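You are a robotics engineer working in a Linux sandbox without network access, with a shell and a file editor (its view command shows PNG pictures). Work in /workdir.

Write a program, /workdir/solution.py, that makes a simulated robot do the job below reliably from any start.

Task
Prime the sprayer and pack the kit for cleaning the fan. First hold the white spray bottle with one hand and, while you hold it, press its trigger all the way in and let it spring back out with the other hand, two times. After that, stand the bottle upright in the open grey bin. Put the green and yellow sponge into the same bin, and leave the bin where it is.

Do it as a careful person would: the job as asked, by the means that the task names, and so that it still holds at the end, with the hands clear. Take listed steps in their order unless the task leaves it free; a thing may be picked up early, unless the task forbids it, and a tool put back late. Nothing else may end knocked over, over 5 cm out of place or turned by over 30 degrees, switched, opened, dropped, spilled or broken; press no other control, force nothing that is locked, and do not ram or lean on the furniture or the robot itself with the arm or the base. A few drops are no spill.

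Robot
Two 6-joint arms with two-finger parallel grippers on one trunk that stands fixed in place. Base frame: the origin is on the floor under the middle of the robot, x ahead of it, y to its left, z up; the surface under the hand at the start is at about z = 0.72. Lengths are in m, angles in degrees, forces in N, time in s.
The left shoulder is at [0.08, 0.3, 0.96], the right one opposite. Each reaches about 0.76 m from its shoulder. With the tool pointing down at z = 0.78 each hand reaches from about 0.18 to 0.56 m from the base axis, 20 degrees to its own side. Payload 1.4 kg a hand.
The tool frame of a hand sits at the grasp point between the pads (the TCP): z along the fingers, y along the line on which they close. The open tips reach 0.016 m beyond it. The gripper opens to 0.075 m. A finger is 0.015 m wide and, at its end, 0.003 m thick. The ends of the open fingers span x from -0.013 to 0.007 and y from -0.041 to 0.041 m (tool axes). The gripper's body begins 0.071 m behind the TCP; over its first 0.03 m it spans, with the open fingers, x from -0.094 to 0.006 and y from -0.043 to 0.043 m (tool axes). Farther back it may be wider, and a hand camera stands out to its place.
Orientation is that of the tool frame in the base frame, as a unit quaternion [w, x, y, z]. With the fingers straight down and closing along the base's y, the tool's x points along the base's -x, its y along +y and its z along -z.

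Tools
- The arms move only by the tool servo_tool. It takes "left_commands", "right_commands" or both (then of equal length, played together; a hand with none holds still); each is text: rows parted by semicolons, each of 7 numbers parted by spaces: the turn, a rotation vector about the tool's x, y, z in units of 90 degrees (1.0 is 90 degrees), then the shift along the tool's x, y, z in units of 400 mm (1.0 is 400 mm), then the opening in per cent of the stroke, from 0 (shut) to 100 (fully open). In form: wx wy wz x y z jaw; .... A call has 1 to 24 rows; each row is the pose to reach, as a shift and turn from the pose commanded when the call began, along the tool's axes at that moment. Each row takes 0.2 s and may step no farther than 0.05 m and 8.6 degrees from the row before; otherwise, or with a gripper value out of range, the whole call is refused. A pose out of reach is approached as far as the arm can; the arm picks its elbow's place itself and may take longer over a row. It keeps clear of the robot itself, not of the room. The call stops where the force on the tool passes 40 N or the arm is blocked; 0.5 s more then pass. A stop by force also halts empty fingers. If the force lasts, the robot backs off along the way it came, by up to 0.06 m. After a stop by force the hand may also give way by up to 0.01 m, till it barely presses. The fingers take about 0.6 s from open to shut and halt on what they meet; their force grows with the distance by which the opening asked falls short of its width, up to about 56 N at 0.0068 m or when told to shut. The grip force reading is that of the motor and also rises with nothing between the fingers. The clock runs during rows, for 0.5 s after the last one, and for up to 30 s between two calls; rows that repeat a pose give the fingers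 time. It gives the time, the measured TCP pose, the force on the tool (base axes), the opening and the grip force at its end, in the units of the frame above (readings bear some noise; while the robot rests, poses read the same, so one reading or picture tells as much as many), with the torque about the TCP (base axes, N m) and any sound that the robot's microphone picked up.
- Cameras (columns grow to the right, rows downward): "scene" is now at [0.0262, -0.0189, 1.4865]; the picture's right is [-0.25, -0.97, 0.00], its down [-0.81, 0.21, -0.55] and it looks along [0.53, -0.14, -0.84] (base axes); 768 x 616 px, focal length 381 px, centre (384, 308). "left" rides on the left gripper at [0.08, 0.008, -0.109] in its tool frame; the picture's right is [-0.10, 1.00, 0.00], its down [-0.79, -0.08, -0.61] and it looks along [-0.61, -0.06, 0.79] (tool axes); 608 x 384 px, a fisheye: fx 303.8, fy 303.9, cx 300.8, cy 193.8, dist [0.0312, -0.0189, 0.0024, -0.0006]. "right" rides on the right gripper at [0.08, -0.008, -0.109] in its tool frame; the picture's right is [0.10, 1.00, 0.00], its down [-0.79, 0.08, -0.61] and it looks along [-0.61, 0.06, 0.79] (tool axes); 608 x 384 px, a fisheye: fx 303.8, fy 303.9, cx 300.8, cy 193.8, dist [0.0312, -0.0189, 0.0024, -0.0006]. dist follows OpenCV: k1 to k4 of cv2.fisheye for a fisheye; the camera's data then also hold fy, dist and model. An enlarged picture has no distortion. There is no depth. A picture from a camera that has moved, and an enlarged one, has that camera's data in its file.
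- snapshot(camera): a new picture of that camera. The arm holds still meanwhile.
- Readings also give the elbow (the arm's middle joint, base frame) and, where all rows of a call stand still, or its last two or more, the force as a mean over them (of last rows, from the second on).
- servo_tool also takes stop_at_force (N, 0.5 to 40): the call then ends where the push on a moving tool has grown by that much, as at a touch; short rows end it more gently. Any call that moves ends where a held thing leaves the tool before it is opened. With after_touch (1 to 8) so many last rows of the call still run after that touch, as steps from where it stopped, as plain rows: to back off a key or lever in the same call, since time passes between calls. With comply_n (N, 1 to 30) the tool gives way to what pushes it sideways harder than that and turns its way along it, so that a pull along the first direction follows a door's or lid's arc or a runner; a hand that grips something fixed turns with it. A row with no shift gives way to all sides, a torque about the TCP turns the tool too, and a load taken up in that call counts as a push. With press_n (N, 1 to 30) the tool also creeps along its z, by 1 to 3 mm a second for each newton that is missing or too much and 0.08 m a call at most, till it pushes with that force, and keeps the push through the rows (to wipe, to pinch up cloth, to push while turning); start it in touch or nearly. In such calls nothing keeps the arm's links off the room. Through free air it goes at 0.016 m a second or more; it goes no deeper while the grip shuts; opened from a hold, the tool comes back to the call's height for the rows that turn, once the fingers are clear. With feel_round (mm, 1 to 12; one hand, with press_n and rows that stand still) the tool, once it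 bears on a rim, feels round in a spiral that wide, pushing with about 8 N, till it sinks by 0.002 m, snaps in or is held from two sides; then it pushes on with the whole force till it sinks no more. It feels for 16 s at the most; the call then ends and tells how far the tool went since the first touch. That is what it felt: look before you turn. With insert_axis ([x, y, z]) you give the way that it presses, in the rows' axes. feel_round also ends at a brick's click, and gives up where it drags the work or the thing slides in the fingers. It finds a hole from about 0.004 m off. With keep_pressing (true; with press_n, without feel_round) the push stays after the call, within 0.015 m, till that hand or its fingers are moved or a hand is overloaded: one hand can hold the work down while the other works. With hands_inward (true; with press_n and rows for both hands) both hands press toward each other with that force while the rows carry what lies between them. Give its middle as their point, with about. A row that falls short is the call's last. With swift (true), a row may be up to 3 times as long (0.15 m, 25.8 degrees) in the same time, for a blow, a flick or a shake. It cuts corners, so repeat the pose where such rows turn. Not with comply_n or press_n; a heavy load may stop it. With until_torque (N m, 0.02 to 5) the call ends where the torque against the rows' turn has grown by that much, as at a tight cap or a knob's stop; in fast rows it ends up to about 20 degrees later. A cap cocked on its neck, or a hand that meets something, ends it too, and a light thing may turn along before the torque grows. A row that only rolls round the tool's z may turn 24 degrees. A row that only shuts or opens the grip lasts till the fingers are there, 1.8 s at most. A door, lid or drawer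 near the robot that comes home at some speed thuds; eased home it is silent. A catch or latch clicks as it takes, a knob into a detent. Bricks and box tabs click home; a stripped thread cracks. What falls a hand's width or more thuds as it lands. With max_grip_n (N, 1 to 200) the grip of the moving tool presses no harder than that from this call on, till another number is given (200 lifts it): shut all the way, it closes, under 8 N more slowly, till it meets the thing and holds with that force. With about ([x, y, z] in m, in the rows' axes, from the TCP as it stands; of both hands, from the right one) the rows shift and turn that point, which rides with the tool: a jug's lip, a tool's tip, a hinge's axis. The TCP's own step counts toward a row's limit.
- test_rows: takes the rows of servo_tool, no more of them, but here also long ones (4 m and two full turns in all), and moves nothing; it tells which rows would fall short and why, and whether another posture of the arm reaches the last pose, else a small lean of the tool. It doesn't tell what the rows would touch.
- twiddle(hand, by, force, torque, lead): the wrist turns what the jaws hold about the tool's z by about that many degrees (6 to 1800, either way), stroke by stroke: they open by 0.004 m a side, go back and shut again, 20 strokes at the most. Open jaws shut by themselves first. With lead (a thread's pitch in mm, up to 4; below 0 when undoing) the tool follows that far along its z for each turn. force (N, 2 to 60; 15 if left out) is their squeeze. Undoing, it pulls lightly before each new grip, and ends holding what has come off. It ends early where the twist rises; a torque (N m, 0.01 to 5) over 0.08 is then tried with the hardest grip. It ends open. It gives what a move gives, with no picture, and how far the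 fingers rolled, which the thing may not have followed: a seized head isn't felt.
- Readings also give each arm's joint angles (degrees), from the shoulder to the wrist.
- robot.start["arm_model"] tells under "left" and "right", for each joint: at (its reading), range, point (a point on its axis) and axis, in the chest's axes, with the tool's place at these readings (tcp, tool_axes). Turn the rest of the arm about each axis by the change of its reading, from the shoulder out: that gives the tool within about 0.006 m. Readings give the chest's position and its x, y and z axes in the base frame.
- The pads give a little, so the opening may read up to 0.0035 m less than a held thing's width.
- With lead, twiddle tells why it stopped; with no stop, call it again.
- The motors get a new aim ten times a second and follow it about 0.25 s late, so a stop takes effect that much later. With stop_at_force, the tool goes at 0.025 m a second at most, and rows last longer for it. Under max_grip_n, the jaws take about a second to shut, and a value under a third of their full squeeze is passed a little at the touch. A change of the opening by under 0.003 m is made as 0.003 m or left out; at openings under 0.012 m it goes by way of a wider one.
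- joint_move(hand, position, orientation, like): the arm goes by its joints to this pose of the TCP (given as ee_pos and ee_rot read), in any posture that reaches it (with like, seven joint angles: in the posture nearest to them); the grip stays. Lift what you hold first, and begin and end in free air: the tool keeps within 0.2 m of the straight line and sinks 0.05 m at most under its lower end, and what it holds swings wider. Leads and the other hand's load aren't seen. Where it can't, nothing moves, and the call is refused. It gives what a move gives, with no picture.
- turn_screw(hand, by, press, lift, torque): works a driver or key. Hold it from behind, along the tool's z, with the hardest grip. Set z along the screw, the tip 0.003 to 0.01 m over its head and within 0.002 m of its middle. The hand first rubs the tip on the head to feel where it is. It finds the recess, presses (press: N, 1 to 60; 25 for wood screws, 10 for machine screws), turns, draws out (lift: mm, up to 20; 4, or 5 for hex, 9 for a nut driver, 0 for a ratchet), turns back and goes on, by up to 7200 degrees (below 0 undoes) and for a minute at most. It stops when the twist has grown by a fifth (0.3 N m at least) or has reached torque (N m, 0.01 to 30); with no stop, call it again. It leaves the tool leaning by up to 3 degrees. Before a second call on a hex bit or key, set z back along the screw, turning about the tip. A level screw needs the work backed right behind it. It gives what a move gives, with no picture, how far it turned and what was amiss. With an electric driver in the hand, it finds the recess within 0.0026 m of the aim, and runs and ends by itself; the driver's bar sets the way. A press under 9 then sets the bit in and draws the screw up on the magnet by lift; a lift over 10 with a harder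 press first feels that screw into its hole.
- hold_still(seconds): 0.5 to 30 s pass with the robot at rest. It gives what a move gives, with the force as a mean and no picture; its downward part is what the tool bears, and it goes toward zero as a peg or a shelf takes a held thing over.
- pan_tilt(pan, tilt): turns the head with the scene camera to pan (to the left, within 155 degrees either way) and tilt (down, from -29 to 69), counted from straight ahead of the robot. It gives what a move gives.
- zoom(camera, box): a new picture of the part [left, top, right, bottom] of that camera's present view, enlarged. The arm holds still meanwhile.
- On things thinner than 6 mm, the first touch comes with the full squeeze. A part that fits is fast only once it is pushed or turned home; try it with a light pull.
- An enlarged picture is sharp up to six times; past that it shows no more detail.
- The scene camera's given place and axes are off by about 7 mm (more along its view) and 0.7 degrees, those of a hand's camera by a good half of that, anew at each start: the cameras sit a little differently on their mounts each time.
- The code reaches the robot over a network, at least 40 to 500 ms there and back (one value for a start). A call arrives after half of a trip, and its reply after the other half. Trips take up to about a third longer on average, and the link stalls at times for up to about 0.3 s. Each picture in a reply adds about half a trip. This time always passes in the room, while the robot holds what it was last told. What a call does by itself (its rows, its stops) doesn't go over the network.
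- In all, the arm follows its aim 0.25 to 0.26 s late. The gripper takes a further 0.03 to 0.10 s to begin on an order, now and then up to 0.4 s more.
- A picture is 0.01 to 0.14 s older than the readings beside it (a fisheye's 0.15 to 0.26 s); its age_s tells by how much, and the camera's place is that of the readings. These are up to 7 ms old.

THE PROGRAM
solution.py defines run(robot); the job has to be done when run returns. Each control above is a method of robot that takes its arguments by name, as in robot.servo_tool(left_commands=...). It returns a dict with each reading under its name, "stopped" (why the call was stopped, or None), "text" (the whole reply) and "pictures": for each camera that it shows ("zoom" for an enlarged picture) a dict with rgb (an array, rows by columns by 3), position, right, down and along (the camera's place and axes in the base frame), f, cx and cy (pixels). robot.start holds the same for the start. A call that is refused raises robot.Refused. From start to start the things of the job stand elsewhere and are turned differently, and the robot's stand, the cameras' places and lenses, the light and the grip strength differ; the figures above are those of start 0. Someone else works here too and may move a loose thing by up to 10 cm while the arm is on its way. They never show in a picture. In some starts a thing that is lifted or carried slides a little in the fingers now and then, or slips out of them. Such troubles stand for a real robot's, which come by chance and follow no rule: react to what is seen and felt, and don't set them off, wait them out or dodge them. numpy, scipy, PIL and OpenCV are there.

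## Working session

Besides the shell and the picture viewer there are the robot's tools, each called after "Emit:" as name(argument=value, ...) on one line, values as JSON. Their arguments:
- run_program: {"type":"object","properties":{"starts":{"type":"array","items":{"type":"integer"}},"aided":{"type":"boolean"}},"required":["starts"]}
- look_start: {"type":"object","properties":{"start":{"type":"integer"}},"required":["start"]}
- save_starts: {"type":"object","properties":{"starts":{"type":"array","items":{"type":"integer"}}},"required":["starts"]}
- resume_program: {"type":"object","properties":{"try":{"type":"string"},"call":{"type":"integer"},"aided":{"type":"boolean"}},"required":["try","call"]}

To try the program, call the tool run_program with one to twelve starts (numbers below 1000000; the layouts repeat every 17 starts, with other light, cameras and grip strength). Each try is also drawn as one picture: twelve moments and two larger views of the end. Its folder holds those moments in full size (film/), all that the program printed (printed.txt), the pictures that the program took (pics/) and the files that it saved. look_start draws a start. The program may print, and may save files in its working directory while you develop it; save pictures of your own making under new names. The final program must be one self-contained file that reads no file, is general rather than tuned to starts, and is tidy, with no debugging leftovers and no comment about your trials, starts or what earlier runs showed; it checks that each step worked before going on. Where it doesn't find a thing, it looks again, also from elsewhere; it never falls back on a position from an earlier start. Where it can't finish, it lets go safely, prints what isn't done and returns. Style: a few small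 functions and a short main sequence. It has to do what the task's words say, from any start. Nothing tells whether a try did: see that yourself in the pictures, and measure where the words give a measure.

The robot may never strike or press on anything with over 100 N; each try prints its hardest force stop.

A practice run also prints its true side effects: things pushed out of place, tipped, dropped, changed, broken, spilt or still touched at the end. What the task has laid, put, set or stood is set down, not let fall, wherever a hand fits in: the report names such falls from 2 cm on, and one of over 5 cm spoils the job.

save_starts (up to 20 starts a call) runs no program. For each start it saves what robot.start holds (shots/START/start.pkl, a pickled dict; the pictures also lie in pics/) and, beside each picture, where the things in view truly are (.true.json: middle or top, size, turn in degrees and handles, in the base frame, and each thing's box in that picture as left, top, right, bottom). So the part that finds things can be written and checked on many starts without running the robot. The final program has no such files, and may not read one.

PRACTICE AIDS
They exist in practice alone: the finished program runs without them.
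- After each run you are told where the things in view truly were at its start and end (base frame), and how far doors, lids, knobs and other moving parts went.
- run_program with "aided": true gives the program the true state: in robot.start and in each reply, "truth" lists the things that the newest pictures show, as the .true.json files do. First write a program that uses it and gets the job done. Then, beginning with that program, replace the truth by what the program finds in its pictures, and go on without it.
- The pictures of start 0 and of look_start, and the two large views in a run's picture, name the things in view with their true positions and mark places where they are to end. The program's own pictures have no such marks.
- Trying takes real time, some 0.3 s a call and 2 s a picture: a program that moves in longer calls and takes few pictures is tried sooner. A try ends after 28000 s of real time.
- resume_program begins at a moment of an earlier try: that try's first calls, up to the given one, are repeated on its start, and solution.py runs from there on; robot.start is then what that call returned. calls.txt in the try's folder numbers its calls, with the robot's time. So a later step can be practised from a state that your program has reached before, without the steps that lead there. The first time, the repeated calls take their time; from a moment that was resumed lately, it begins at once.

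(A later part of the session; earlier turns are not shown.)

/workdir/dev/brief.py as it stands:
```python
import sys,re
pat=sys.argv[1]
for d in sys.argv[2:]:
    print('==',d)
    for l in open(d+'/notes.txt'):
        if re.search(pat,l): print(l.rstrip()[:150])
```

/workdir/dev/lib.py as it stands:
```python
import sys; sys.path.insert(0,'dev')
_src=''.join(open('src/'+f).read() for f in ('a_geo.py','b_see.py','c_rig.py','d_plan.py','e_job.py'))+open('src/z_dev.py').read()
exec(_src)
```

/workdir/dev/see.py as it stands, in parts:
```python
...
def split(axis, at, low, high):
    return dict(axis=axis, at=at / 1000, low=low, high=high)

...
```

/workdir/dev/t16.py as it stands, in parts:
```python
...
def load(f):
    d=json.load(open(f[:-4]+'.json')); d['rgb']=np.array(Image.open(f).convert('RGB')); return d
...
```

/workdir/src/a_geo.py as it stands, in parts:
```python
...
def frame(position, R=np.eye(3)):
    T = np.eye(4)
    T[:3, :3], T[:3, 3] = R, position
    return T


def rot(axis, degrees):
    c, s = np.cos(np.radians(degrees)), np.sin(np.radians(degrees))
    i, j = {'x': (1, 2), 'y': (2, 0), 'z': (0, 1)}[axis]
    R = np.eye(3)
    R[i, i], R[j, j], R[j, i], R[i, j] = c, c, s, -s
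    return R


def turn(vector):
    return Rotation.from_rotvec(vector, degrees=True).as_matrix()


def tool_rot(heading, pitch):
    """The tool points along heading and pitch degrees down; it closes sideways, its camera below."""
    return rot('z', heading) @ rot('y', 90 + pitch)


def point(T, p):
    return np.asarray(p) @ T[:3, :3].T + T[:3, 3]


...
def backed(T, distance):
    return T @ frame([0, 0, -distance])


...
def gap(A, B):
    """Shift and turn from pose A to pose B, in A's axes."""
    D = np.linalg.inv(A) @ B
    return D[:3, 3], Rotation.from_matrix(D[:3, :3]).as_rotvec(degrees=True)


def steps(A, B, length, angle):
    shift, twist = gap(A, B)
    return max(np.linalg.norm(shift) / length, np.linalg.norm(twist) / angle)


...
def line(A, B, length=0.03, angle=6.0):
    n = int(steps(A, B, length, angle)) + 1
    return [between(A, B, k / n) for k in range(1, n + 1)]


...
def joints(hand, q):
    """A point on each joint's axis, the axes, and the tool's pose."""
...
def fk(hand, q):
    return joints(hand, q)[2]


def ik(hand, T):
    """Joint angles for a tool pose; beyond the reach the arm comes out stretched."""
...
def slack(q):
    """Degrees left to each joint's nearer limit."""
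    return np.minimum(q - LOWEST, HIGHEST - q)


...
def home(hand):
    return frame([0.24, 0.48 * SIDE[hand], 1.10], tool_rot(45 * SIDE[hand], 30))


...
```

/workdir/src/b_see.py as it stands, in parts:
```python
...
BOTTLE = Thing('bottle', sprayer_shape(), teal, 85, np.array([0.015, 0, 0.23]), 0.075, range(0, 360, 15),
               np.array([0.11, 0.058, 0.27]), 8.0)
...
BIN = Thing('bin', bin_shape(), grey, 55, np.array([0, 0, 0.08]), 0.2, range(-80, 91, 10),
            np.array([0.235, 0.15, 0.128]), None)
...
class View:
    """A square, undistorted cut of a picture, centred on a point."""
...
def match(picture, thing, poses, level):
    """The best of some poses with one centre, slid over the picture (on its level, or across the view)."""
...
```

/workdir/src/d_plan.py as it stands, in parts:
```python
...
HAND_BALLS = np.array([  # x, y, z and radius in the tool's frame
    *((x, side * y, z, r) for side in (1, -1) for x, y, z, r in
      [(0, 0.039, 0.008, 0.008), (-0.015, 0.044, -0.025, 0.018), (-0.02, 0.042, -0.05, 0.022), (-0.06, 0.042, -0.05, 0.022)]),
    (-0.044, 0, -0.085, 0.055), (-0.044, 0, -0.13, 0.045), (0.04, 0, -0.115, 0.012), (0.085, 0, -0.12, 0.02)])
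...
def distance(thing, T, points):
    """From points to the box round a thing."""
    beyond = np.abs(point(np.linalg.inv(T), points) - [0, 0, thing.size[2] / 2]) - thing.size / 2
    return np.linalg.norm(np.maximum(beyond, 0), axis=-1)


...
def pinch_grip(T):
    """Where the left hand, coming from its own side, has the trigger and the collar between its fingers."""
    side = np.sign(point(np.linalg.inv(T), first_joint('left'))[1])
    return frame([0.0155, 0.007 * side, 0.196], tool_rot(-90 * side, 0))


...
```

```bash
cd /workdir && python dev/brief.py 'TROUBLE|STOP|trigger|unpinch' runs/022* | awk '!(/TROUBLE|STOP/ && seen[$2 $3 $4 $5 $6]++>1)' | grep -v unpinch| cut -c1-170; echo; awk '$1>105' runs/022_start6/notes.txt | cut -c1-170 | head -24
```

```text
== runs/022_start1
 70.9 STOP right stopped in row 11 (right hand): the held thing left the tool; the commanded pose is now the measured one
 70.9 TROUBLE stopped in row 11 (right hand): the held thing left the tool; the commanded pose is now the measured one
 99.5 STOP right stopped in row 10 (right hand): the held thing left the tool; the commanded pose is now the measured one
 99.5 TROUBLE stopped in row 10 (right hand): the held thing left the tool; the commanded pose is now the measured one
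148.4 trigger 20 [0.35 0.4  0.47] [ 10. -10. 187.]
150.5 trigger 0 [0.66 0.58 0.48] [ 17.  -8. 191.]
156.4 trigger 20 [0.35 0.4  0.46] [ 10.  -8. 186.]
158.5 trigger 0 [0.66 0.57 0.46] [ 17.  -7. 188.]
== runs/022_start10
 76.1 trigger 20 [0.45 0.5  0.6 ] [  9. -14. 195.]
 78.0 trigger 0 [0.8  0.68 0.58] [ 19. -13. 194.]
 83.6 trigger 20 [0.44 0.49 0.59] [  9. -13. 193.]
 85.6 trigger 0 [0.76 0.66 0.54] [ 20. -11. 193.]
== runs/022_start2
101.0 trigger 20 [0.37 0.4  0.48] [  8. -20. 184.]
104.0 trigger 0 [0.8  0.68 0.57] [ 18. -14. 189.]
111.2 trigger 20 [0.37 0.41 0.42] [  6. -26. 174.]
114.2 trigger 0 [0.74 0.65 0.52] [ 18. -13. 186.]
== runs/022_start5
 81.9 trigger 20 [0.42 0.48 0.56] [ 10.  -8. 198.]
 83.9 trigger 0 [0.65 0.6  0.49] [ 21. -10. 197.]
 89.5 trigger 20 [0.4  0.48 0.56] [ 10. -10. 195.]
 91.4 trigger 0 [0.64 0.6  0.47] [ 21.  -9. 197.]
== runs/022_start6
 94.3 trigger 20 [0.4  0.4  0.47] [ 12.   2. 206.]
 96.8 trigger 0 [0.57 0.56 0.48] [ 21.  -7. 200.]
102.9 trigger 20 [0.38 0.39 0.46] [ 12.   4. 206.]
105.3 trigger 0 [0.56 0.56 0.48] [ 22.  -4. 200.]
111.6 STOP left stopped in row 24 (left hand): the arm was blocked (hand on the other arm); the commanded pose is now the measured one
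145.0 STOP right right hand out of reach, approached as far as the arm can
145.0 TROUBLE right hand out of reach, approached as far as the arm can
148.0 TROUBLE the right hand is caught
151.1 TROUBLE the right hand is caught
== runs/022_start7
 88.8 trigger 20 [0.36 0.39 0.47] [ 11.  -4. 196.]
 91.1 trigger 0 [0.66 0.6  0.49] [ 19.  -6. 192.]
 97.5 trigger 20 [0.36 0.42 0.49] [ 11.  -2. 196.]
 99.8 trigger 0 [0.66 0.59 0.49] [ 18.  -7. 191.]
== runs/022_start8
101.1 trigger 20 [0.44 0.5  0.57] [ 10. -10. 196.]
103.9 trigger 0 [0.77 0.66 0.56] [ 20. -13. 195.]
111.0 trigger 20 [0.45 0.51 0.58] [ 10. -11. 194.]
113.8 trigger 0 [0.75 0.67 0.55] [ 18. -12. 195.]
== runs/022_start9
 94.0 trigger 20 [0.41 0.47 0.56] [  9. -17. 188.]
 96.3 trigger 0 [0.76 0.65 0.56] [ 18. -14. 189.]
102.8 trigger 20 [0.4  0.47 0.56] [  8. -17. 185.]
105.3 trigger 0 [0.77 0.66 0.56] [ 17. -12. 188.]

105.3 unpinch left [ 0.459 -0.096  0.974] err [-0.  0. -2.] lead 3 w 0.075 0.0
105.3       truth bottle [0.47, -0.076, 0.888] [0.752, 1.024] tilt 1 yaw -91 trig -0.0
105.3 trigger 0 [0.56 0.56 0.48] [ 22.  -4. 200.]
111.6 STOP left stopped in row 24 (left hand): the arm was blocked (hand on the other arm); the commanded pose is now the measured one
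126.2 carried right [ 0.515 -0.22   0.984] err [ 11.  24. -14.] lead 72 w 0.0239 55.6
126.2       truth bottle [0.506, -0.219, 0.864] [0.727, 1.001] tilt 2 yaw 179 trig -0.0
129.7 down right [ 0.54  -0.219  0.982] err [35. 25. 13.] lead 45 w 0.0239 56.0
129.7       truth bottle [0.525, -0.217, 0.868] [0.732, 1.003] tilt 1 yaw 178 trig -0.0
131.4 open right [ 0.534 -0.218  0.97 ] err [ 30.  25. -12.] lead 41 w 0.075 0.1
131.4       truth bottle [0.505, -0.229, 0.864] [0.724, 1.004] tilt 5 yaw 177 trig -0.0
136.3 locate bottle [ 0.498 -0.234] 177 0.75 vs truth [-12.  -5.  -9.] 0
136.3 locate sponge [0.445 0.095] 91 0.98 vs truth [-14.   7.   0.] -0
136.3 locate bin [ 0.47  -0.233] -2 0.74 vs truth [ 3.  2. -0.] 0
136.3 final grip sponge 0.000 pitch 58
145.0 STOP right right hand out of reach, approached as far as the arm can
145.0 TROUBLE right hand out of reach, approached as far as the arm can
148.0 TROUBLE the right hand is caught
151.1 TROUBLE the right hand is caught
154.1 TROUBLE the right hand is caught
157.2 TROUBLE the right hand is caught
160.3 TROUBLE the right hand is caught
163.4 TROUBLE the right hand is caught
166.5 TROUBLE the right hand is caught
169.5 TROUBLE the right hand is caught
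```

View /workdir/runs/022_start6/film.png

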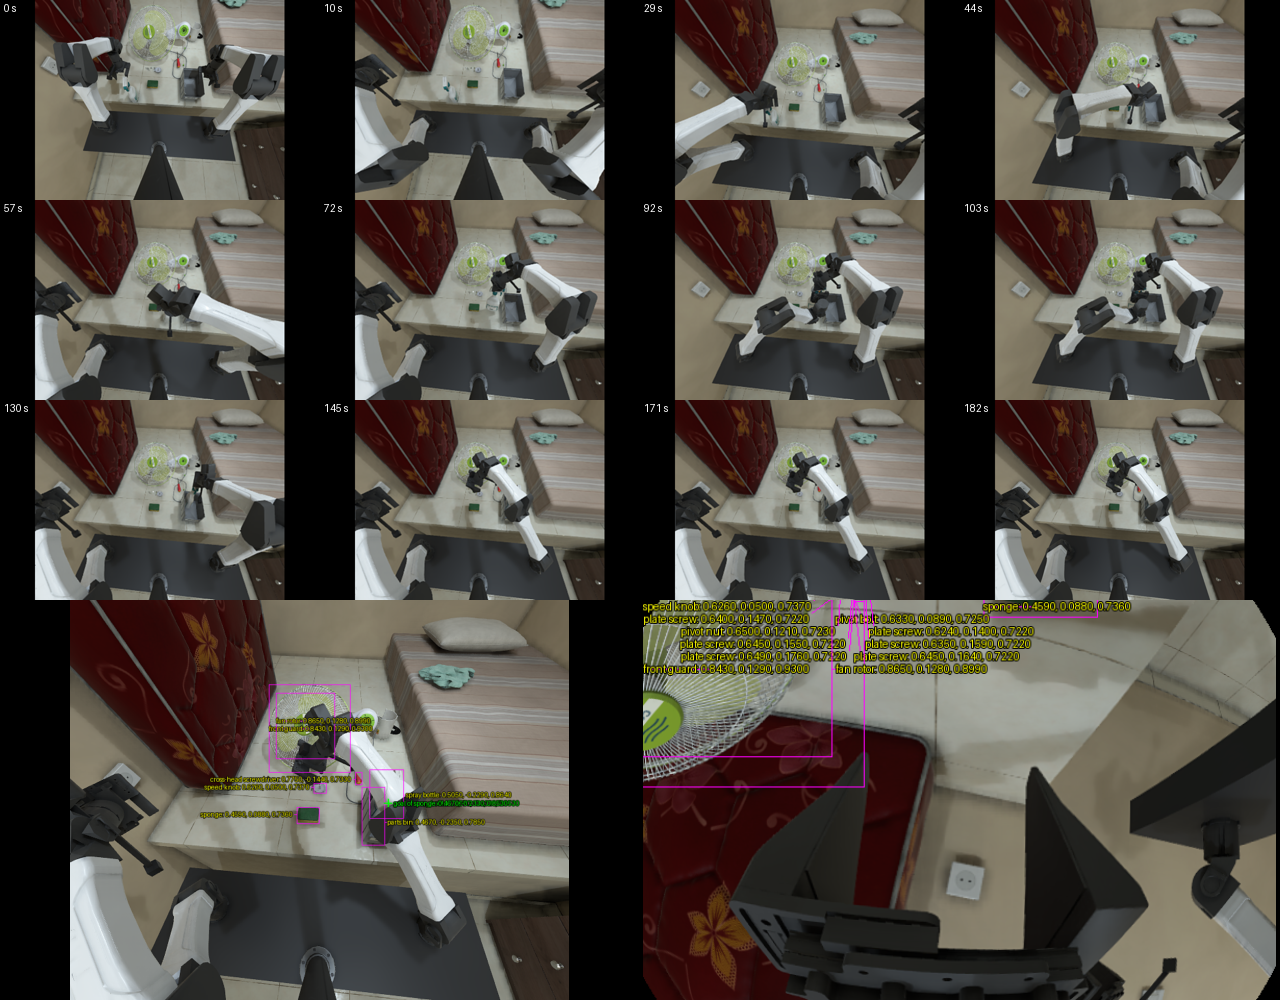

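```bash
cd /workdir && cat > dev/log.py <<'E'
exec(open('dev/lib.py').read())
L=pickle.load(open(sys.argv[1]+'/log.pkl','rb')); t0,t1=map(float,sys.argv[2:4])
for l in L:
    if t0<=l['time_s']<=t1:
        h=l['hand']
        print('%.1f'%l['time_s'],h[0],np.array(l[h+'_ee_pos']),'goal',l['goal'][:3,3],'aim',l['aim'][:3,3],np.array(l[h+'_joint angles']).round(),'F',np.array(l[h+'_wrist_force']).round(),'w',l[h+'_width'],(l['stopped'] or '')[:60],[k for k in l if 'reach' in k or 'sound' in k])
E
python dev/log.py runs/022_start6 104 150; grep -E 'prime at|close left' runs/022_start6/notes.txt; python - <<'E'
import pickle
L=pickle.load(open('/workdir/runs/022_start6/log.pkl','rb'))
print([l for l in L if l['time_s']>144.9][0]['text'][:900])
E
```

```text
105.3 l [ 0.459 -0.096  0.974] goal [ 0.459 -0.096  0.976] aim [ 0.462 -0.097  0.973] [ 60.  40.   0. 104. -60. 150.  -0.] F [-2.  0.  1.] w 0.075  []
111.6 l [ 0.44  -0.006  1.125] goal [0.24 0.48 1.1 ] aim [0.498 0.232 1.153] [ 41.  -3.   0. 110.  -8.  98.   5.] F [-3. -2. -3.] w 0.075 stopped in row 24 (left hand): the arm was blocked (hand on  []
116.4 l [0.204 0.472 1.113] goal [0.24 0.48 1.1 ] aim [0.24 0.48 1.1 ] [-50. -51.   0. 122.  45.  91.   0.] F [1. 0. 2.] w 0.075  []
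121.9 r [ 0.434 -0.106  1.102] goal [ 0.504 -0.243  0.998] aim [ 0.427 -0.132  1.175] [ 36.   5.   0.  82.  49. 117.  25.] F [ 5.  6. -2.] w 0.0239  []
126.2 r [ 0.515 -0.22   0.984] goal [ 0.504 -0.243  0.998] aim [ 0.528 -0.241  1.052] [ 13.  10.   0. 103.  19. 101.   9.] F [-4. -0. -2.] w 0.0239  []
129.7 r [ 0.54  -0.219  0.982] goal [ 0.504 -0.243  0.969] aim [ 0.504 -0.243  0.969] [ 13.  12.   0. 105.  10. 101.   8.] F [-4. -1. 10.] w 0.0239  []
131.4 r [ 0.534 -0.218  0.97 ] goal [ 0.504 -0.243  0.982] aim [ 0.504 -0.243  0.982] [ 13.  13.   0. 105.  12. 101.   9.] F [-4. -1. -0.] w 0.075  []
136.3 r [ 0.255 -0.446  1.06 ] goal [ 0.24 -0.48  1.1 ] aim [ 0.24 -0.48  1.1 ] [-30. -52.   0. 136.  33. 103.  11.] F [3. 2. 4.] w 0.075  []
143.5 r [0.478 0.07  1.049] goal [0.446 0.042 0.828] aim [0.446 0.042 1.068] [ 39.  47.   0.  29.  67.  69. -48.] F [7. 4. 3.] w 0.075  []
145.0 r [0.483 0.07  0.993] goal [0.446 0.042 0.828] aim [0.446 0.042 0.828] [ 38.  58.   0.  18.  74.  69. -48.] F [-3. -2. -0.] w 0.075  ['right hand out of reach, approached as far as the arm can']
146.5 r [0.484 0.07  0.993] goal [0.483 0.07  0.993] aim [0.483 0.07  0.992] [ 38.  58.   0.  18.  74.  69. -48.] F [-2. -1.  0.] w 0.075  []
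148.0 r [0.484 0.07  0.993] goal [0.483 0.07  0.993] aim [0.483 0.07  0.992] [ 38.  58.   0.  18.  74.  69. -48.] F [-2. -1. -0.] w 0.075  []
149.6 r [0.484 0.07  0.993] goal [0.483 0.07  0.993] aim [0.483 0.07  0.992] [ 38.  58.   0.  18.  74.  69. -48.] F [-1. -1. -0.] w 0.075  []
 29.4 close left [0.333 0.22  0.979] err [0. 1. 1.] lead 4 w 0.075 0.0
 74.0 prime at [ 0.469 -0.059  0.755] -90 [-58.  39. 109. -60.  58.   2.]
 88.7 close left [ 0.456 -0.097  0.976] err [-3. -0. -0.] lead 6 w 0.0746 0.1
time_s: 145.0
left_ee_pos: [0.2035, 0.4723, 1.1117]
left_ee_rot: [0.472, -0.364, 0.771, 0.223]
left_wrist_force: [1.5, -0.1, 1.3]
left_wrist_torque: [0.08, -0.06, -0.02]
left_width: 0.075
left_grasp_force: 0.2
left_joint angles: [-49.7, -50.6, 0.0, 122.6, 45.2, 90.8, 0.3]
left_elbow: [-0.059, 0.1599, 1.1281]
right_ee_pos: [0.4835, 0.0701, 0.9925]
right_ee_rot: [-0.267, 0.685, -0.66, -0.154]
right_wrist_force: [-2.6, -1.5, -0.3]
right_wrist_torque: [0.0, -0.06, -0.04]
right_width: 0.075
right_grasp_force: 0.1
right_joint angles: [38.2, 58.3, 0.0, 17.7, 74.3, 68.9, -48.3]
right_elbow: [0.252, -0.1489, 1.0992]
right hand out of reach, approached as far as the arm can: row 4 (row 4: the arm can't take that pose from this posture; short by 0.019 m and 4.0 degrees)
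right joints allow a turn about the tool's z of: [0.0, -70.0]
chest position: [-0.0001, 0.0002, 0.96]
chest axes: [[1.0, 0.0, 0.0]
```

```bash
cd /workdir && cat > dev/t20.py <<'E'
exec(open('dev/lib.py').read())
def balls(hand,T):
    sh,el,wr,kn=joints(hand,ik(hand,T))[0][1:5]
    c=np.vstack([point(T,HAND_BALLS[:,:3]),kn,np.linspace(wr,el,6),np.linspace(el,sh,5)])
    return c,np.r_[HAND_BALLS[:,3],[.045]*12]
def wh(hand,T,a,b):
    path = [T]
    out, across, up = rot('z', ik(hand, T)[0]).T
    while T[2, 3] < 1.095:
        needed = min(8, slack(ik(hand, T)).min()) - 0.01
        options = [frame(T[:3, 3] + 0.02 * up - inward * out, turn(-level * across) @ T[:3, :3])
                   for inward in (0, 0.01, -0.01, 0.025) for level in (0, 2, 4, 6, 9, 12, -4)]
        T = next((option for option in options if slack(ik(hand, option)).min() > needed), None)
        if T is None: break
        path += line(path[-1], T)
    first, last = ik(hand, path[-1]), ik(hand, home(hand))
    for part in np.linspace(0, 1, 200):
        pose = fk(hand, first + (last - first) * np.r_[part**a,[1-(1-part)**b]*5])
        if steps(path[-1], pose, 0.032, 6.5) > 1: path.append(pose)
    return path + [home(hand)]
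cases=[(.559,-.04,60),(.469,.035,90),(.559,.01,30),(.459,-.04,90),(.609,-.015,60),(.459,-.065,90),(.469,.01,90),(.519,.035,75),(.469,.135,30),(.569,-.065,60),(.539,-.04,75),(.519,-.09,75),(.339,-.04,75),(.45,-.12,90),(.4,.05,90)]
for a,b in ((1,1),(2,1),(1,2),(2,2),(3,2)):
    R=[];
    for x,y,h in cases:
      for flip in (0,180):
        B=frame([x,y,.75],rot('z',h+flip)); G=B@frame([0,0,.253],tool_rot(flip,45))
        rc,rr=balls('right',G); P=backed(B@pinch_grip(B),.1); path=wh('left',P,a,b)
        d=m=bo=9;lo=9;sl=99
        for T in path:
            c,r=balls('left',T)
            d=min(d,(np.linalg.norm(c[:,None]-rc,axis=-1)-r[:,None]-rr).min())
            bo=min(bo,(distance(BOTTLE,B,c)-r).min())
            m=min(m,(np.hypot(c[:,0],c[:,1])-r-.035).min()); sl=min(sl,slack(ik('left',T)).min())
        if flip: R.append((d,bo,m,sl,len(path)))
    R=np.array(R); print(a,b,'arm',(R[:,0]*1000).round().astype(int),'bottle',R[:,1].min().round(3),'mast',(R[:,2]*1000).round().astype(int).min(),'slack',R[:,3].min().round(),R[:,4].max())
E
python dev/t20.py
```

```text
1 1 arm [ 30   2  30  -3  30  -3   1  21  30  30  20  16  -8  -5 -10] bottle 0.062 mast -7 slack 10.0 34.0
2 1 arm [30 24 30 30 30 26 27 30 30 30 30 30  6 13  1] bottle 0.062 mast -7 slack 10.0 31.0
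1 2 arm [30 11 30  8 30  8 11 30 30 30 30 30 -4  7 -7] bottle 0.062 mast -7 slack 10.0 31.0
2 2 arm [30 30 30 30 30 26 30 30 30 30 30 30 30 13 30] bottle 0.062 mast -7 slack 10.0 31.0
3 2 arm [30 30 30 30 30 26 30 30 30 30 30 30 30 13 30] bottle 0.062 mast -7 slack 10.0 32.0
```

```bash
cd /workdir && for s in 1 2 5 7 8 9 10; do echo == $s; grep -A2 -E ' pinch' runs/022_start$s/notes.txt | grep -oE 'w 0.0[3-7][0-9]*|trig .*' | tr '\n' ' '; echo; grep -E 'carried right|holder' runs/022_start$s/notes.txt | grep -B1 -m1 holder | cut -c1-80; done; for s in 1 9; do awk '/prime at/{f=1} f' runs/022_start$s/notes.txt | awk '/carried right/{f=1} f' | grep -v -E 'mount|final' | cut -c1-130; done
```

```text
== 1
w 0.052 trig 20.0 w 0.052 trig 20.0 w 0.0518 trig 20.0 w 0.0518 trig 20.0 
128.9 carried right [0.467 0.047 1.   ] err [-2.  0. 10.] lead 43 w 0.0239 52.0
146.3 holder right [0.471 0.047 0.999] err [3. 0. 9.] lead 43 w 0.0239 52.6
== 2
w 0.0525 trig 20.0 w 0.0525 trig 20.0 w 0.0522 trig 20.0 w 0.0522 trig 20.0 
 79.5 carried right [0.462 0.037 0.987] err [-2. -2. -4.] lead 58 w 0.024 50.6
 98.3 holder right [0.466 0.036 0.988] err [ 3. -3. -3.] lead 57 w 0.024 50.9
== 5
w 0.0527 trig 20.0 w 0.0527 trig 20.0 w 0.0527 trig 20.0 w 0.0527 trig 20.0 
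 64.2 carried right [ 0.607 -0.007  1.01 ] err [-6.  1. 17.] lead 66 w 0.0239 57
 79.8 holder right [ 0.61  -0.01   1.008] err [-3. -3. 15.] lead 68 w 0.0239 58.
== 7
w 0.052 trig 20.0 w 0.052 trig 20.0 w 0.052 trig 20.0 w 0.052 trig 20.0 
 69.4 carried right [0.447 0.019 0.992] err [-7. -1.  8.] lead 46 w 0.0238 57.4
 86.5 holder right [0.45  0.017 0.991] err [-4. -3.  7.] lead 47 w 0.0238 58.1
== 8
w 0.0528 trig 20.0 w 0.0528 trig 20.0 w 0.0528 trig 20.0 w 0.0528 trig 20.0 
 80.6 carried right [0.53  0.049 1.002] err [-4.  1. 13.] lead 58 w 0.0238 51.2
 98.5 holder right [0.534 0.047 1.002] err [-1. -1. 12.] lead 58 w 0.0238 51.4
== 9
w 0.0525 trig 20.0 w 0.0525 trig 20.0 w 0.0522 trig 20.0 w 0.0522 trig 20.0 
 74.7 carried right [0.519 0.083 1.019] err [ 2.  3. 15.] lead 57 w 0.0238 50.0
 91.5 holder right [0.521 0.078 1.013] err [ 3. -2.  9.] lead 63 w 0.0238 49.7
== 10
w 0.0527 trig 20.0 w 0.0527 trig 20.0 w 0.0527 trig 20.0 w 0.0527 trig 20.0 
 56.9 carried right [0.444 0.11  1.001] err [-2. -2. 13.] lead 57 w 0.0239 50.9
 74.0 holder right [0.448 0.103 0.999] err [ 2. -8. 11.] lead 61 w 0.0239 50.8
176.3 carried right [ 0.596 -0.286  1.003] err [-3. -0. 13.] lead 58 w 0.0239 52.0
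176.3       truth bottle [0.584, -0.279, 0.887] [0.748, 1.026] tilt 4 yaw 177 trig -0.0
179.7 down right [ 0.598 -0.286  0.975] err [-1. -0. 14.] lead 14 w 0.0239 51.5
179.7       truth bottle [0.586, -0.279, 0.861] [0.723, 1.0] tilt 4 yaw 177 trig -0.0
181.3 open right [ 0.596 -0.286  0.977] err [-3. -0.  2.] lead 4 w 0.075 0.1
181.3       truth bottle [0.587, -0.275, 0.861] [0.724, 0.999] tilt 3 yaw 177 trig -0.0
186.3 locate bottle [ 0.588 -0.277] 175 0.81 vs truth [-4. -1. -6.] -2
186.3 locate sponge [ 0.52  -0.106] 135 0.98 vs truth [-4.  3.  0.] 0
186.3 locate bin [ 0.565 -0.288] 1 0.69 vs truth [15.  2. -0.] 1
191.3 sight right bottle [ 10.  -2. -10.] [2.1 0.3 4.4] 0.93 vs truth [  6.  -3. -16.] 2
193.3 sight right bottle [-2. -0.  4.] [2.5 0.4 0.1] 0.94 vs truth [  4.  -3. -11.] 2
197.4 close right [ 0.596 -0.277  0.969] err [-0.  1.  1.] lead 4 w 0.075 0.0
199.3 shut right [ 0.598 -0.281  0.97 ] err [ 2. -3.  3.] lead 4 w 0.0239 51.7
199.3       truth bottle [0.586, -0.276, 0.861] [0.723, 0.999] tilt 3 yaw 177 trig -0.0
202.0 carried right [ 0.618 -0.296  0.998] err [-4.  0.  5.] lead 67 w 0.0239 52.1
202.0       truth bottle [0.604, -0.289, 0.886] [0.748, 1.024] tilt 3 yaw 178 trig -0.0
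205.4 down right [ 0.617 -0.296  0.972] err [-4.  0.  8.] lead 9 w 0.0239 52.2
205.4       truth bottle [0.604, -0.291, 0.863] [0.725, 1.001] tilt 3 yaw 178 trig -0.0
207.0 open right [ 0.619 -0.297  0.974] err [-2. -0.  2.] lead 3 w 0.075 0.0
207.0       truth bottle [0.599, -0.288, 0.862] [0.723, 1.001] tilt 4 yaw 179 trig -0.0
212.1 locate bottle [ 0.598 -0.291] 176 0.78 vs truth [-7. -3. -7.] -3
212.1 locate sponge [ 0.52  -0.106] 135 0.98 vs truth [-4.  3.  0.] -0
212.1 locate bin [ 0.568 -0.289] 1 0.67 vs truth [16.  1. -0.] 1
220.8 sight right sponge [ 2. -8. -4.] [ 3.  -0.5  3.3] 0.98 vs truth [-3. -4. -4.] 3
222.6 sight right sponge [ 2. -1. -1.] [ 2.9 -1.5  0.2] 0.97 vs truth [-1. -5. -5.] 3
226.8 close right [ 0.52  -0.115  0.737] err [-3. -1. -1.] lead 6 w 0.075 0.1
232.1 shut right [ 0.523 -0.114  0.736] err [-0. -0. -2.] lead 5 w 0.0268 6.9
232.1       truth sponge [0.534, -0.124, 0.753] 0.785 tilt None yaw 138 trig -0.0
239.1 carried right [ 0.501 -0.297  0.811] err [-8. -1.  3.] lead 9 w 0.0266 7.8
239.1       truth sponge [0.515, -0.298, 0.834] 0.869 tilt None yaw -178 trig -0.0
246.6 down right [ 0.504 -0.298  0.736] err [-5. -2. -4.] lead 12 w 0.0266 7.7
246.6       truth sponge [0.517, -0.3, 0.76] 0.798 tilt None yaw -178 trig -0.0
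248.2 open right [ 0.514 -0.294  0.737] err [5. 1. 1.] lead 5 w 0.075 0.1
248.2       truth sponge [0.504, -0.302, 0.757] 0.791 tilt None yaw -169 trig -0.0
256.8 locate bottle [ 0.601 -0.291] 178 0.78 vs truth [-7. -3. -6.] -2
256.8 locate sponge [ 0.523 -0.304] 1 0.76 vs truth [ 21.  -7. -21.] -11
256.8 locate bin [ 0.569 -0.29 ] 2 0.59 vs truth [14.  2. -0.] 1
256.8 locate bin [ 0.569 -0.289] 2 0.59 vs truth [14.  3. -0.] 1
256.8 locate bin [ 0.569 -0.289] 2 0.60 vs truth [14.  3.  0.] 1
256.8 locate bin [ 0.574 -0.289] 2 0.61 vs truth [19.  3.  0.] 1
122.2 carried right [ 0.496 -0.125  1.019] err [ 1.  2. 14.] lead 44 w 0.0238 50.1
122.2       truth bottle [0.482, -0.134, 0.896] [0.759, 1.033] tilt 2 yaw -179 trig -0.0
125.8 down right [ 0.496 -0.125  0.98 ] err [1. 2. 5.] lead 6 w 0.0238 49.6
125.8       truth bottle [0.483, -0.135, 0.86] [0.724, 0.996] tilt 2 yaw -179 trig -0.0
127.5 open right [ 0.494 -0.126  0.98 ] err [-1.  1. -0.] lead 1 w 0.0749 0.1
127.5       truth bottle [0.484, -0.141, 0.86] [0.724, 0.995] tilt 1 yaw -179 trig -0.0
133.1 locate bottle [ 0.489 -0.154] 180 0.85 vs truth [ -0. -13.  -5.] -1
133.1 locate sponge [0.366 0.006] 28 0.97 vs truth [ -4. -12.   0.] -0
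133.1 locate bin [ 0.443 -0.149] 0 0.78 vs truth [-7. -9.  0.] 0
133.1 relay sponge left pitch 85 twist 0 [0.422 0.051] 15
146.6 sight left sponge [ 0. 16. -1.] [ 0.5  3.  -0.2] 0.97 vs truth [-4.  4. -1.] -0
148.7 sight left sponge [ 0. -0.  0.] [-0.1  3.2 -0.1] 0.97 vs truth [-4.  4. -0.] -0
153.3 close left [0.367 0.022 0.744] err [1. 1. 1.] lead 7 w 0.0749 0.1
157.6 shut left [0.367 0.023 0.744] err [1. 1. 1.] lead 6 w 0.0444 7.2
157.6       truth sponge [0.369, 0.02, 0.736] 0.753 tilt None yaw -153 trig -0.0
160.6 carried left [0.423 0.066 0.771] err [ 1. -1.  4.] lead 4 w 0.0427 7.1
160.6       truth sponge [0.425, 0.063, 0.762] 0.78 tilt None yaw -165 trig -0.0
164.2 down left [0.426 0.065 0.746] err [ 4. -2.  7.] lead 8 w 0.0427 7.5
164.2       truth sponge [0.427, 0.062, 0.737] 0.755 tilt None yaw -165 trig -0.0
165.9 open left [0.425 0.065 0.746] err [ 3. -2.  0.] lead 4 w 0.0749 0.1
165.9       truth sponge [0.428, 0.062, 0.736] 0.752 tilt None yaw -165 trig -0.0
174.6 locate bottle [ 0.489 -0.154] 180 0.85 vs truth [ -0. -13.  -5.] -1
174.6 locate sponge [0.424 0.033] 10 0.97 vs truth [ -5. -13.   0.] 0
174.6 locate bin [ 0.442 -0.149] 1 0.79 vs truth [-8. -9.  0.] 1
184.3 sight right sponge [ 3. 31. 11.] [ 1.4 -1.7 -1.4] 0.97 vs truth [-2. 19. 11.] -1
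186.3 sight right sponge [-5.  1. -3.] [ 2.1 -2.1  0.2] 0.96 vs truth [-7. 19.  9.] -1
190.9 close right [0.422 0.065 0.751] err [-0. -1. -0.] lead 4 w 0.0749 0.0
196.2 shut right [0.424 0.068 0.753] err [2. 3. 1.] lead 4 w 0.0269 7.4
196.2       truth sponge [0.441, 0.056, 0.753] 0.786 tilt None yaw -169 trig -0.0
203.5 carried right [ 0.377 -0.116  0.824] err [-3.  1.  2.] lead 4 w 0.0269 7.1
203.5       truth sponge [0.39, -0.124, 0.827] 0.86 tilt None yaw -178 trig -0.0
209.1 down right [ 0.377 -0.116  0.754] err [-3.  0.  0.] lead 6 w 0.0269 7.4
209.1       truth sponge [0.39, -0.125, 0.758] 0.791 tilt None yaw -178 trig -0.0
211.3 open right [ 0.382 -0.119  0.753] err [ 2. -3. -1.] lead 2 w 0.0749 0.1
211.3       truth sponge [0.381, -0.112, 0.757] 0.79 tilt None yaw 171 trig -0.0
220.7 locate bottle [ 0.482 -0.147] -179 0.85 vs truth [  0. -13.  -4.] -1
220.7 locate sponge [ 0.398 -0.131] 163 0.59 vs truth [ 18. -18. -21.] -9
220.7 locate bin [ 0.431 -0.14 ] -1 0.73 vs truth [-9. -9.  0.] -0
220.7 locate bottle [ 0.482 -0.147] -180 0.85 vs truth [  0. -13.  -4.] -2
220.7 locate sponge [ 0.398 -0.131] 163 0.59 vs truth [ 18. -18. -21.] -9
220.7 locate bin [ 0.43  -0.141] -2 0.73 vs truth [-10. -10.   0.] -1
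220.7 locate sponge [ 0.391 -0.127] 169 0.56 vs truth [ 11. -14. -21.] -3
220.7 locate sponge [ 0.406 -0.133] 160 0.62 vs truth [ 26. -20. -21.] -12
```

```bash
cd /workdir && python - <<'E'
from PIL import Image
a=Image.open('runs/022_start1/fits.png'); print(a.size)
b=Image.open('runs/022_start5/fits.png'); print(b.size)
im=Image.new('RGB',(1440,960))
im.paste(a.crop((0,a.height-720,1440,a.height)),(0,0)); im.paste(b.crop((0,b.height-240,1440,b.height)),(0,720)); im.save('tmp/a.png')
E
python dev/brief.py 'locate (bin|sponge)' runs/022_start{2,5,7,8,10} | awk '/==/{print; next} /sponge/{s=$0; sub(/.*truth/,"",s); next} {print $0, " sp", s}' | cut -c1-110
```

```text
(1440, 1680)
(1440, 1440)
== runs/022_start2
 10.7 locate bin [ 0.404 -0.143] 0 0.87 vs truth [ 5. -3.  0.] 0  sp  [ 6. -3.  0.] -1
 55.9 locate bin [ 0.404 -0.143] 0 0.87 vs truth [ 5. -3.  0.] 0  sp  [ 7. -3.  0.] -0
145.4 locate bin [ 0.41  -0.147] 1 0.78 vs truth [10. -6.  0.] 0  sp  [ 6. -3.  0.] -0
198.7 locate bin [ 0.41  -0.147] 1 0.78 vs truth [10. -6.  0.] 0  sp  [ 7. -3.  0.] 0
247.4 locate bin [ 0.411 -0.147] 1 0.73 vs truth [11. -6.  0.] 0  sp  [16. -5. -7.] -1
== runs/022_start5
  9.8 locate bin [ 0.609 -0.185] 0 0.84 vs truth [10.  5.  0.] 0  sp  [12.  1.  0.] 0
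 40.7 locate bin [ 0.61  -0.184] 0 0.84 vs truth [11.  6.  0.] 0  sp  [12.  1. -0.] 0
118.2 locate bin [ 0.627 -0.186] 1 0.71 vs truth [28.  4.  0.] 1  sp  [11.  1.  0.] 0
146.1 locate bin [ 0.628 -0.186] 0 0.73 vs truth [28.  3.  0.] 0  sp  [11.  1.  0.] 0
186.8 locate bin [ 0.627 -0.186] 1 0.73 vs truth [27.  3.  0.] 1  sp  [11.  1.  0.] 1
228.7 locate bin [ 0.626 -0.186] 0 0.68 vs truth [26.  3.  0.] 0  sp  [27.  2. -4.] -1
== runs/022_start7
 10.0 locate bin [ 0.555 -0.135] 0 0.86 vs truth [6. 5. 0.] 0  sp  [ 3. 10.  0.] -0
 46.4 locate bin [ 0.554 -0.135] -0 0.85 vs truth [5. 5. 0.] -0  sp  [ 3. 10.  0.] -1
130.3 locate bin [ 0.565 -0.137] 2 0.78 vs truth [15.  3. -0.] 2  sp  [ 2. 10.  0.] -1
169.8 locate bin [ 0.564 -0.137] 1 0.78 vs truth [14.  3.  0.] 1  sp  [ 3.  9. -0.] 1
216.9 locate bin [ 0.563 -0.139] 3 0.73 vs truth [14.  4.  0.] 1  sp  [15.  5. -5.] 1
== runs/022_start8
 10.8 locate bin [ 0.454 -0.188] 0 0.83 vs truth [5. 2. 0.] 0  sp  [6. 0. 0.] 0
 53.0 locate bin [ 0.454 -0.188] 0 0.83 vs truth [ 5.  2. -0.] 0  sp  [6. 0. 0.] 0
143.3 locate bin [ 0.469 -0.192] 0 0.74 vs truth [19. -2.  0.] 0  sp  [6. 0. 0.] 0
191.1 locate bin [ 0.469 -0.191] -0 0.74 vs truth [19. -1.  0.] -0  sp  [6. 0. 0.] 0
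238.7 locate bin [ 0.468 -0.191] -0 0.68 vs truth [18. -1.  0.] -0  sp  [11. -0. -5.] -0
== runs/022_start10
  9.8 locate bin [ 0.557 -0.18 ] 0 0.85 vs truth [ 8. 10.  0.] 0  sp  [11.  7.  0.] 0
 39.8 locate bin [ 0.557 -0.18 ] 0 0.85 vs truth [ 8. 10.  0.] 0  sp  [11.  7.  0.] 0
111.3 locate bin [ 0.556 -0.181] 0 0.77 vs truth [6. 9. 0.] 0  sp  [11.  7.  0.] 0
151.6 locate bin [ 0.557 -0.18 ] 1 0.76 vs truth [ 7. 10.  0.] 1  sp  [11.  7.  0.] 0
193.2 locate bin [ 0.556 -0.181] 0 0.73 vs truth [ 6.  9. -0.] 0  sp  [34.  6. -5.] -2
```

View /workdir/tmp/a.png

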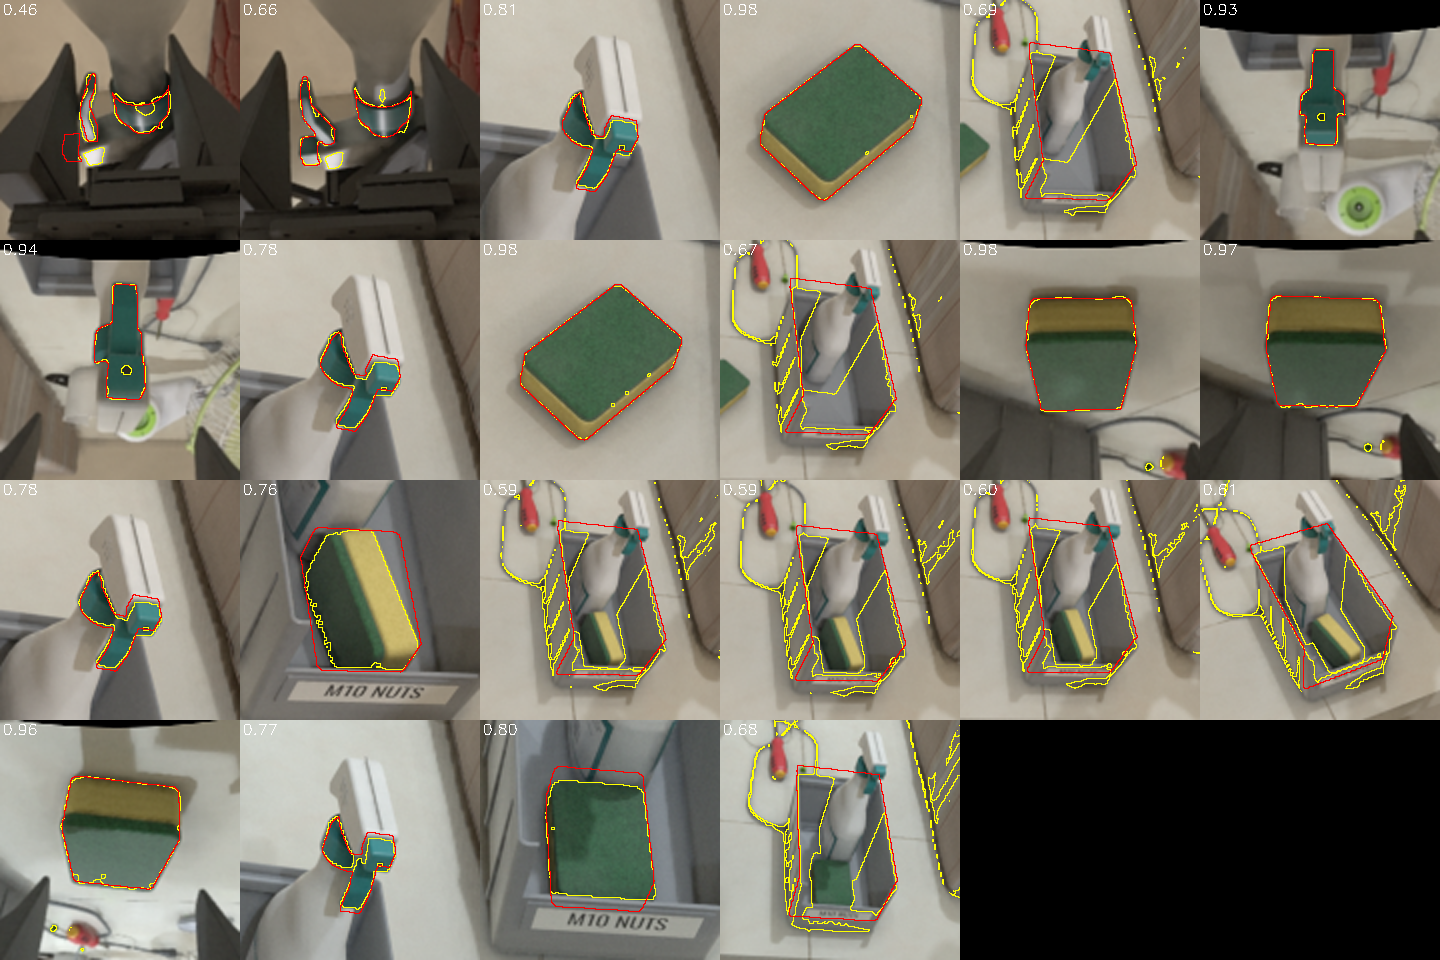

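```bash
cd /workdir && cat > dev/bins.py <<'E'
exec(open('dev/lib.py').read())
import json,glob,re
from PIL import Image
def load(f):
    d=json.load(open(f[:-4]+'.json')); d['rgb']=np.array(Image.open(f).convert('RGB')); return d
def cases(dirs):
    """bin close-ups with scene-frame estimates and errors from the notes"""
    out=[]
    for d in dirs:
        loc=[l for l in open(d+'/notes.txt') if ' locate ' in l]
        zs=sorted(glob.glob(d+'/pics/*_zoom.png'))
        if len(loc)!=len(zs): print('skip',d,len(loc),len(zs)); continue
        rec=[]
        for l,f in zip(loc,zs):
            m=re.match(r' *([\d.]+) locate (\w+) \[(.*?)\] (\S+) (\S+) vs truth \[(.*?)\] (\S+)',l)
            if m: rec.append(dict(t=float(m[1]),name=m[2],p=np.array(m[3].split(),float),yaw=float(m[4]),o=float(m[5]),e=np.array(m[6].split(),float)/1000,ey=float(m[7]),f=f))
        ref=[r for r in rec if r['name']=='sponge'][0]['e'][:2]
        seen=set()
        for r in rec:
            if r['name']!='bin': continue
            same={q['name']:frame(np.r_[q['p'],.72],rot('z',q['yaw'])) for q in rec[::-1] if q['t']==r['t'] and q['name']!='bin'}
            T=frame(np.r_[r['p']-r['e'][:2]+ref,.72],rot('z',r['yaw']-r['ey']))
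            n=sum(np.abs(gap(T,S)[0][:2]).max()<.1 for S in same.values())
            if n in seen: continue
            seen.add(n); out.append((r['f'],T,same,n))
    return out
if __name__=='__main__':
    C=cases(sorted(glob.glob('runs/02[12]_start*'))); pickle.dump(C,open('tmp/bins.pkl','wb')); print(len(C))
    ims=[]
    for f,T,same,n in [c for c in C if c[3]==0][:12]:
        v=View(load(f),point(T,BIN.centre),.17,360); im=np.clip(v.rgb,0,255).astype(np.uint8)
        for p in product((-.1175,.1175),(-.075,.075),(0,.065,.128)):
            q=(point(T,p)-v.eye)@v.R; cv2.circle(im,tuple((v.f*q[:2]/q[2]+179.5).round().astype(int).tolist()),2,(255,0,0),-1)
        ims.append(im)
    Image.fromarray(np.vstack([np.hstack(ims[k:k+4]) for k in (0,4,8)])).save('tmp/a.png')
E
python dev/bins.py
```

```text
35
```

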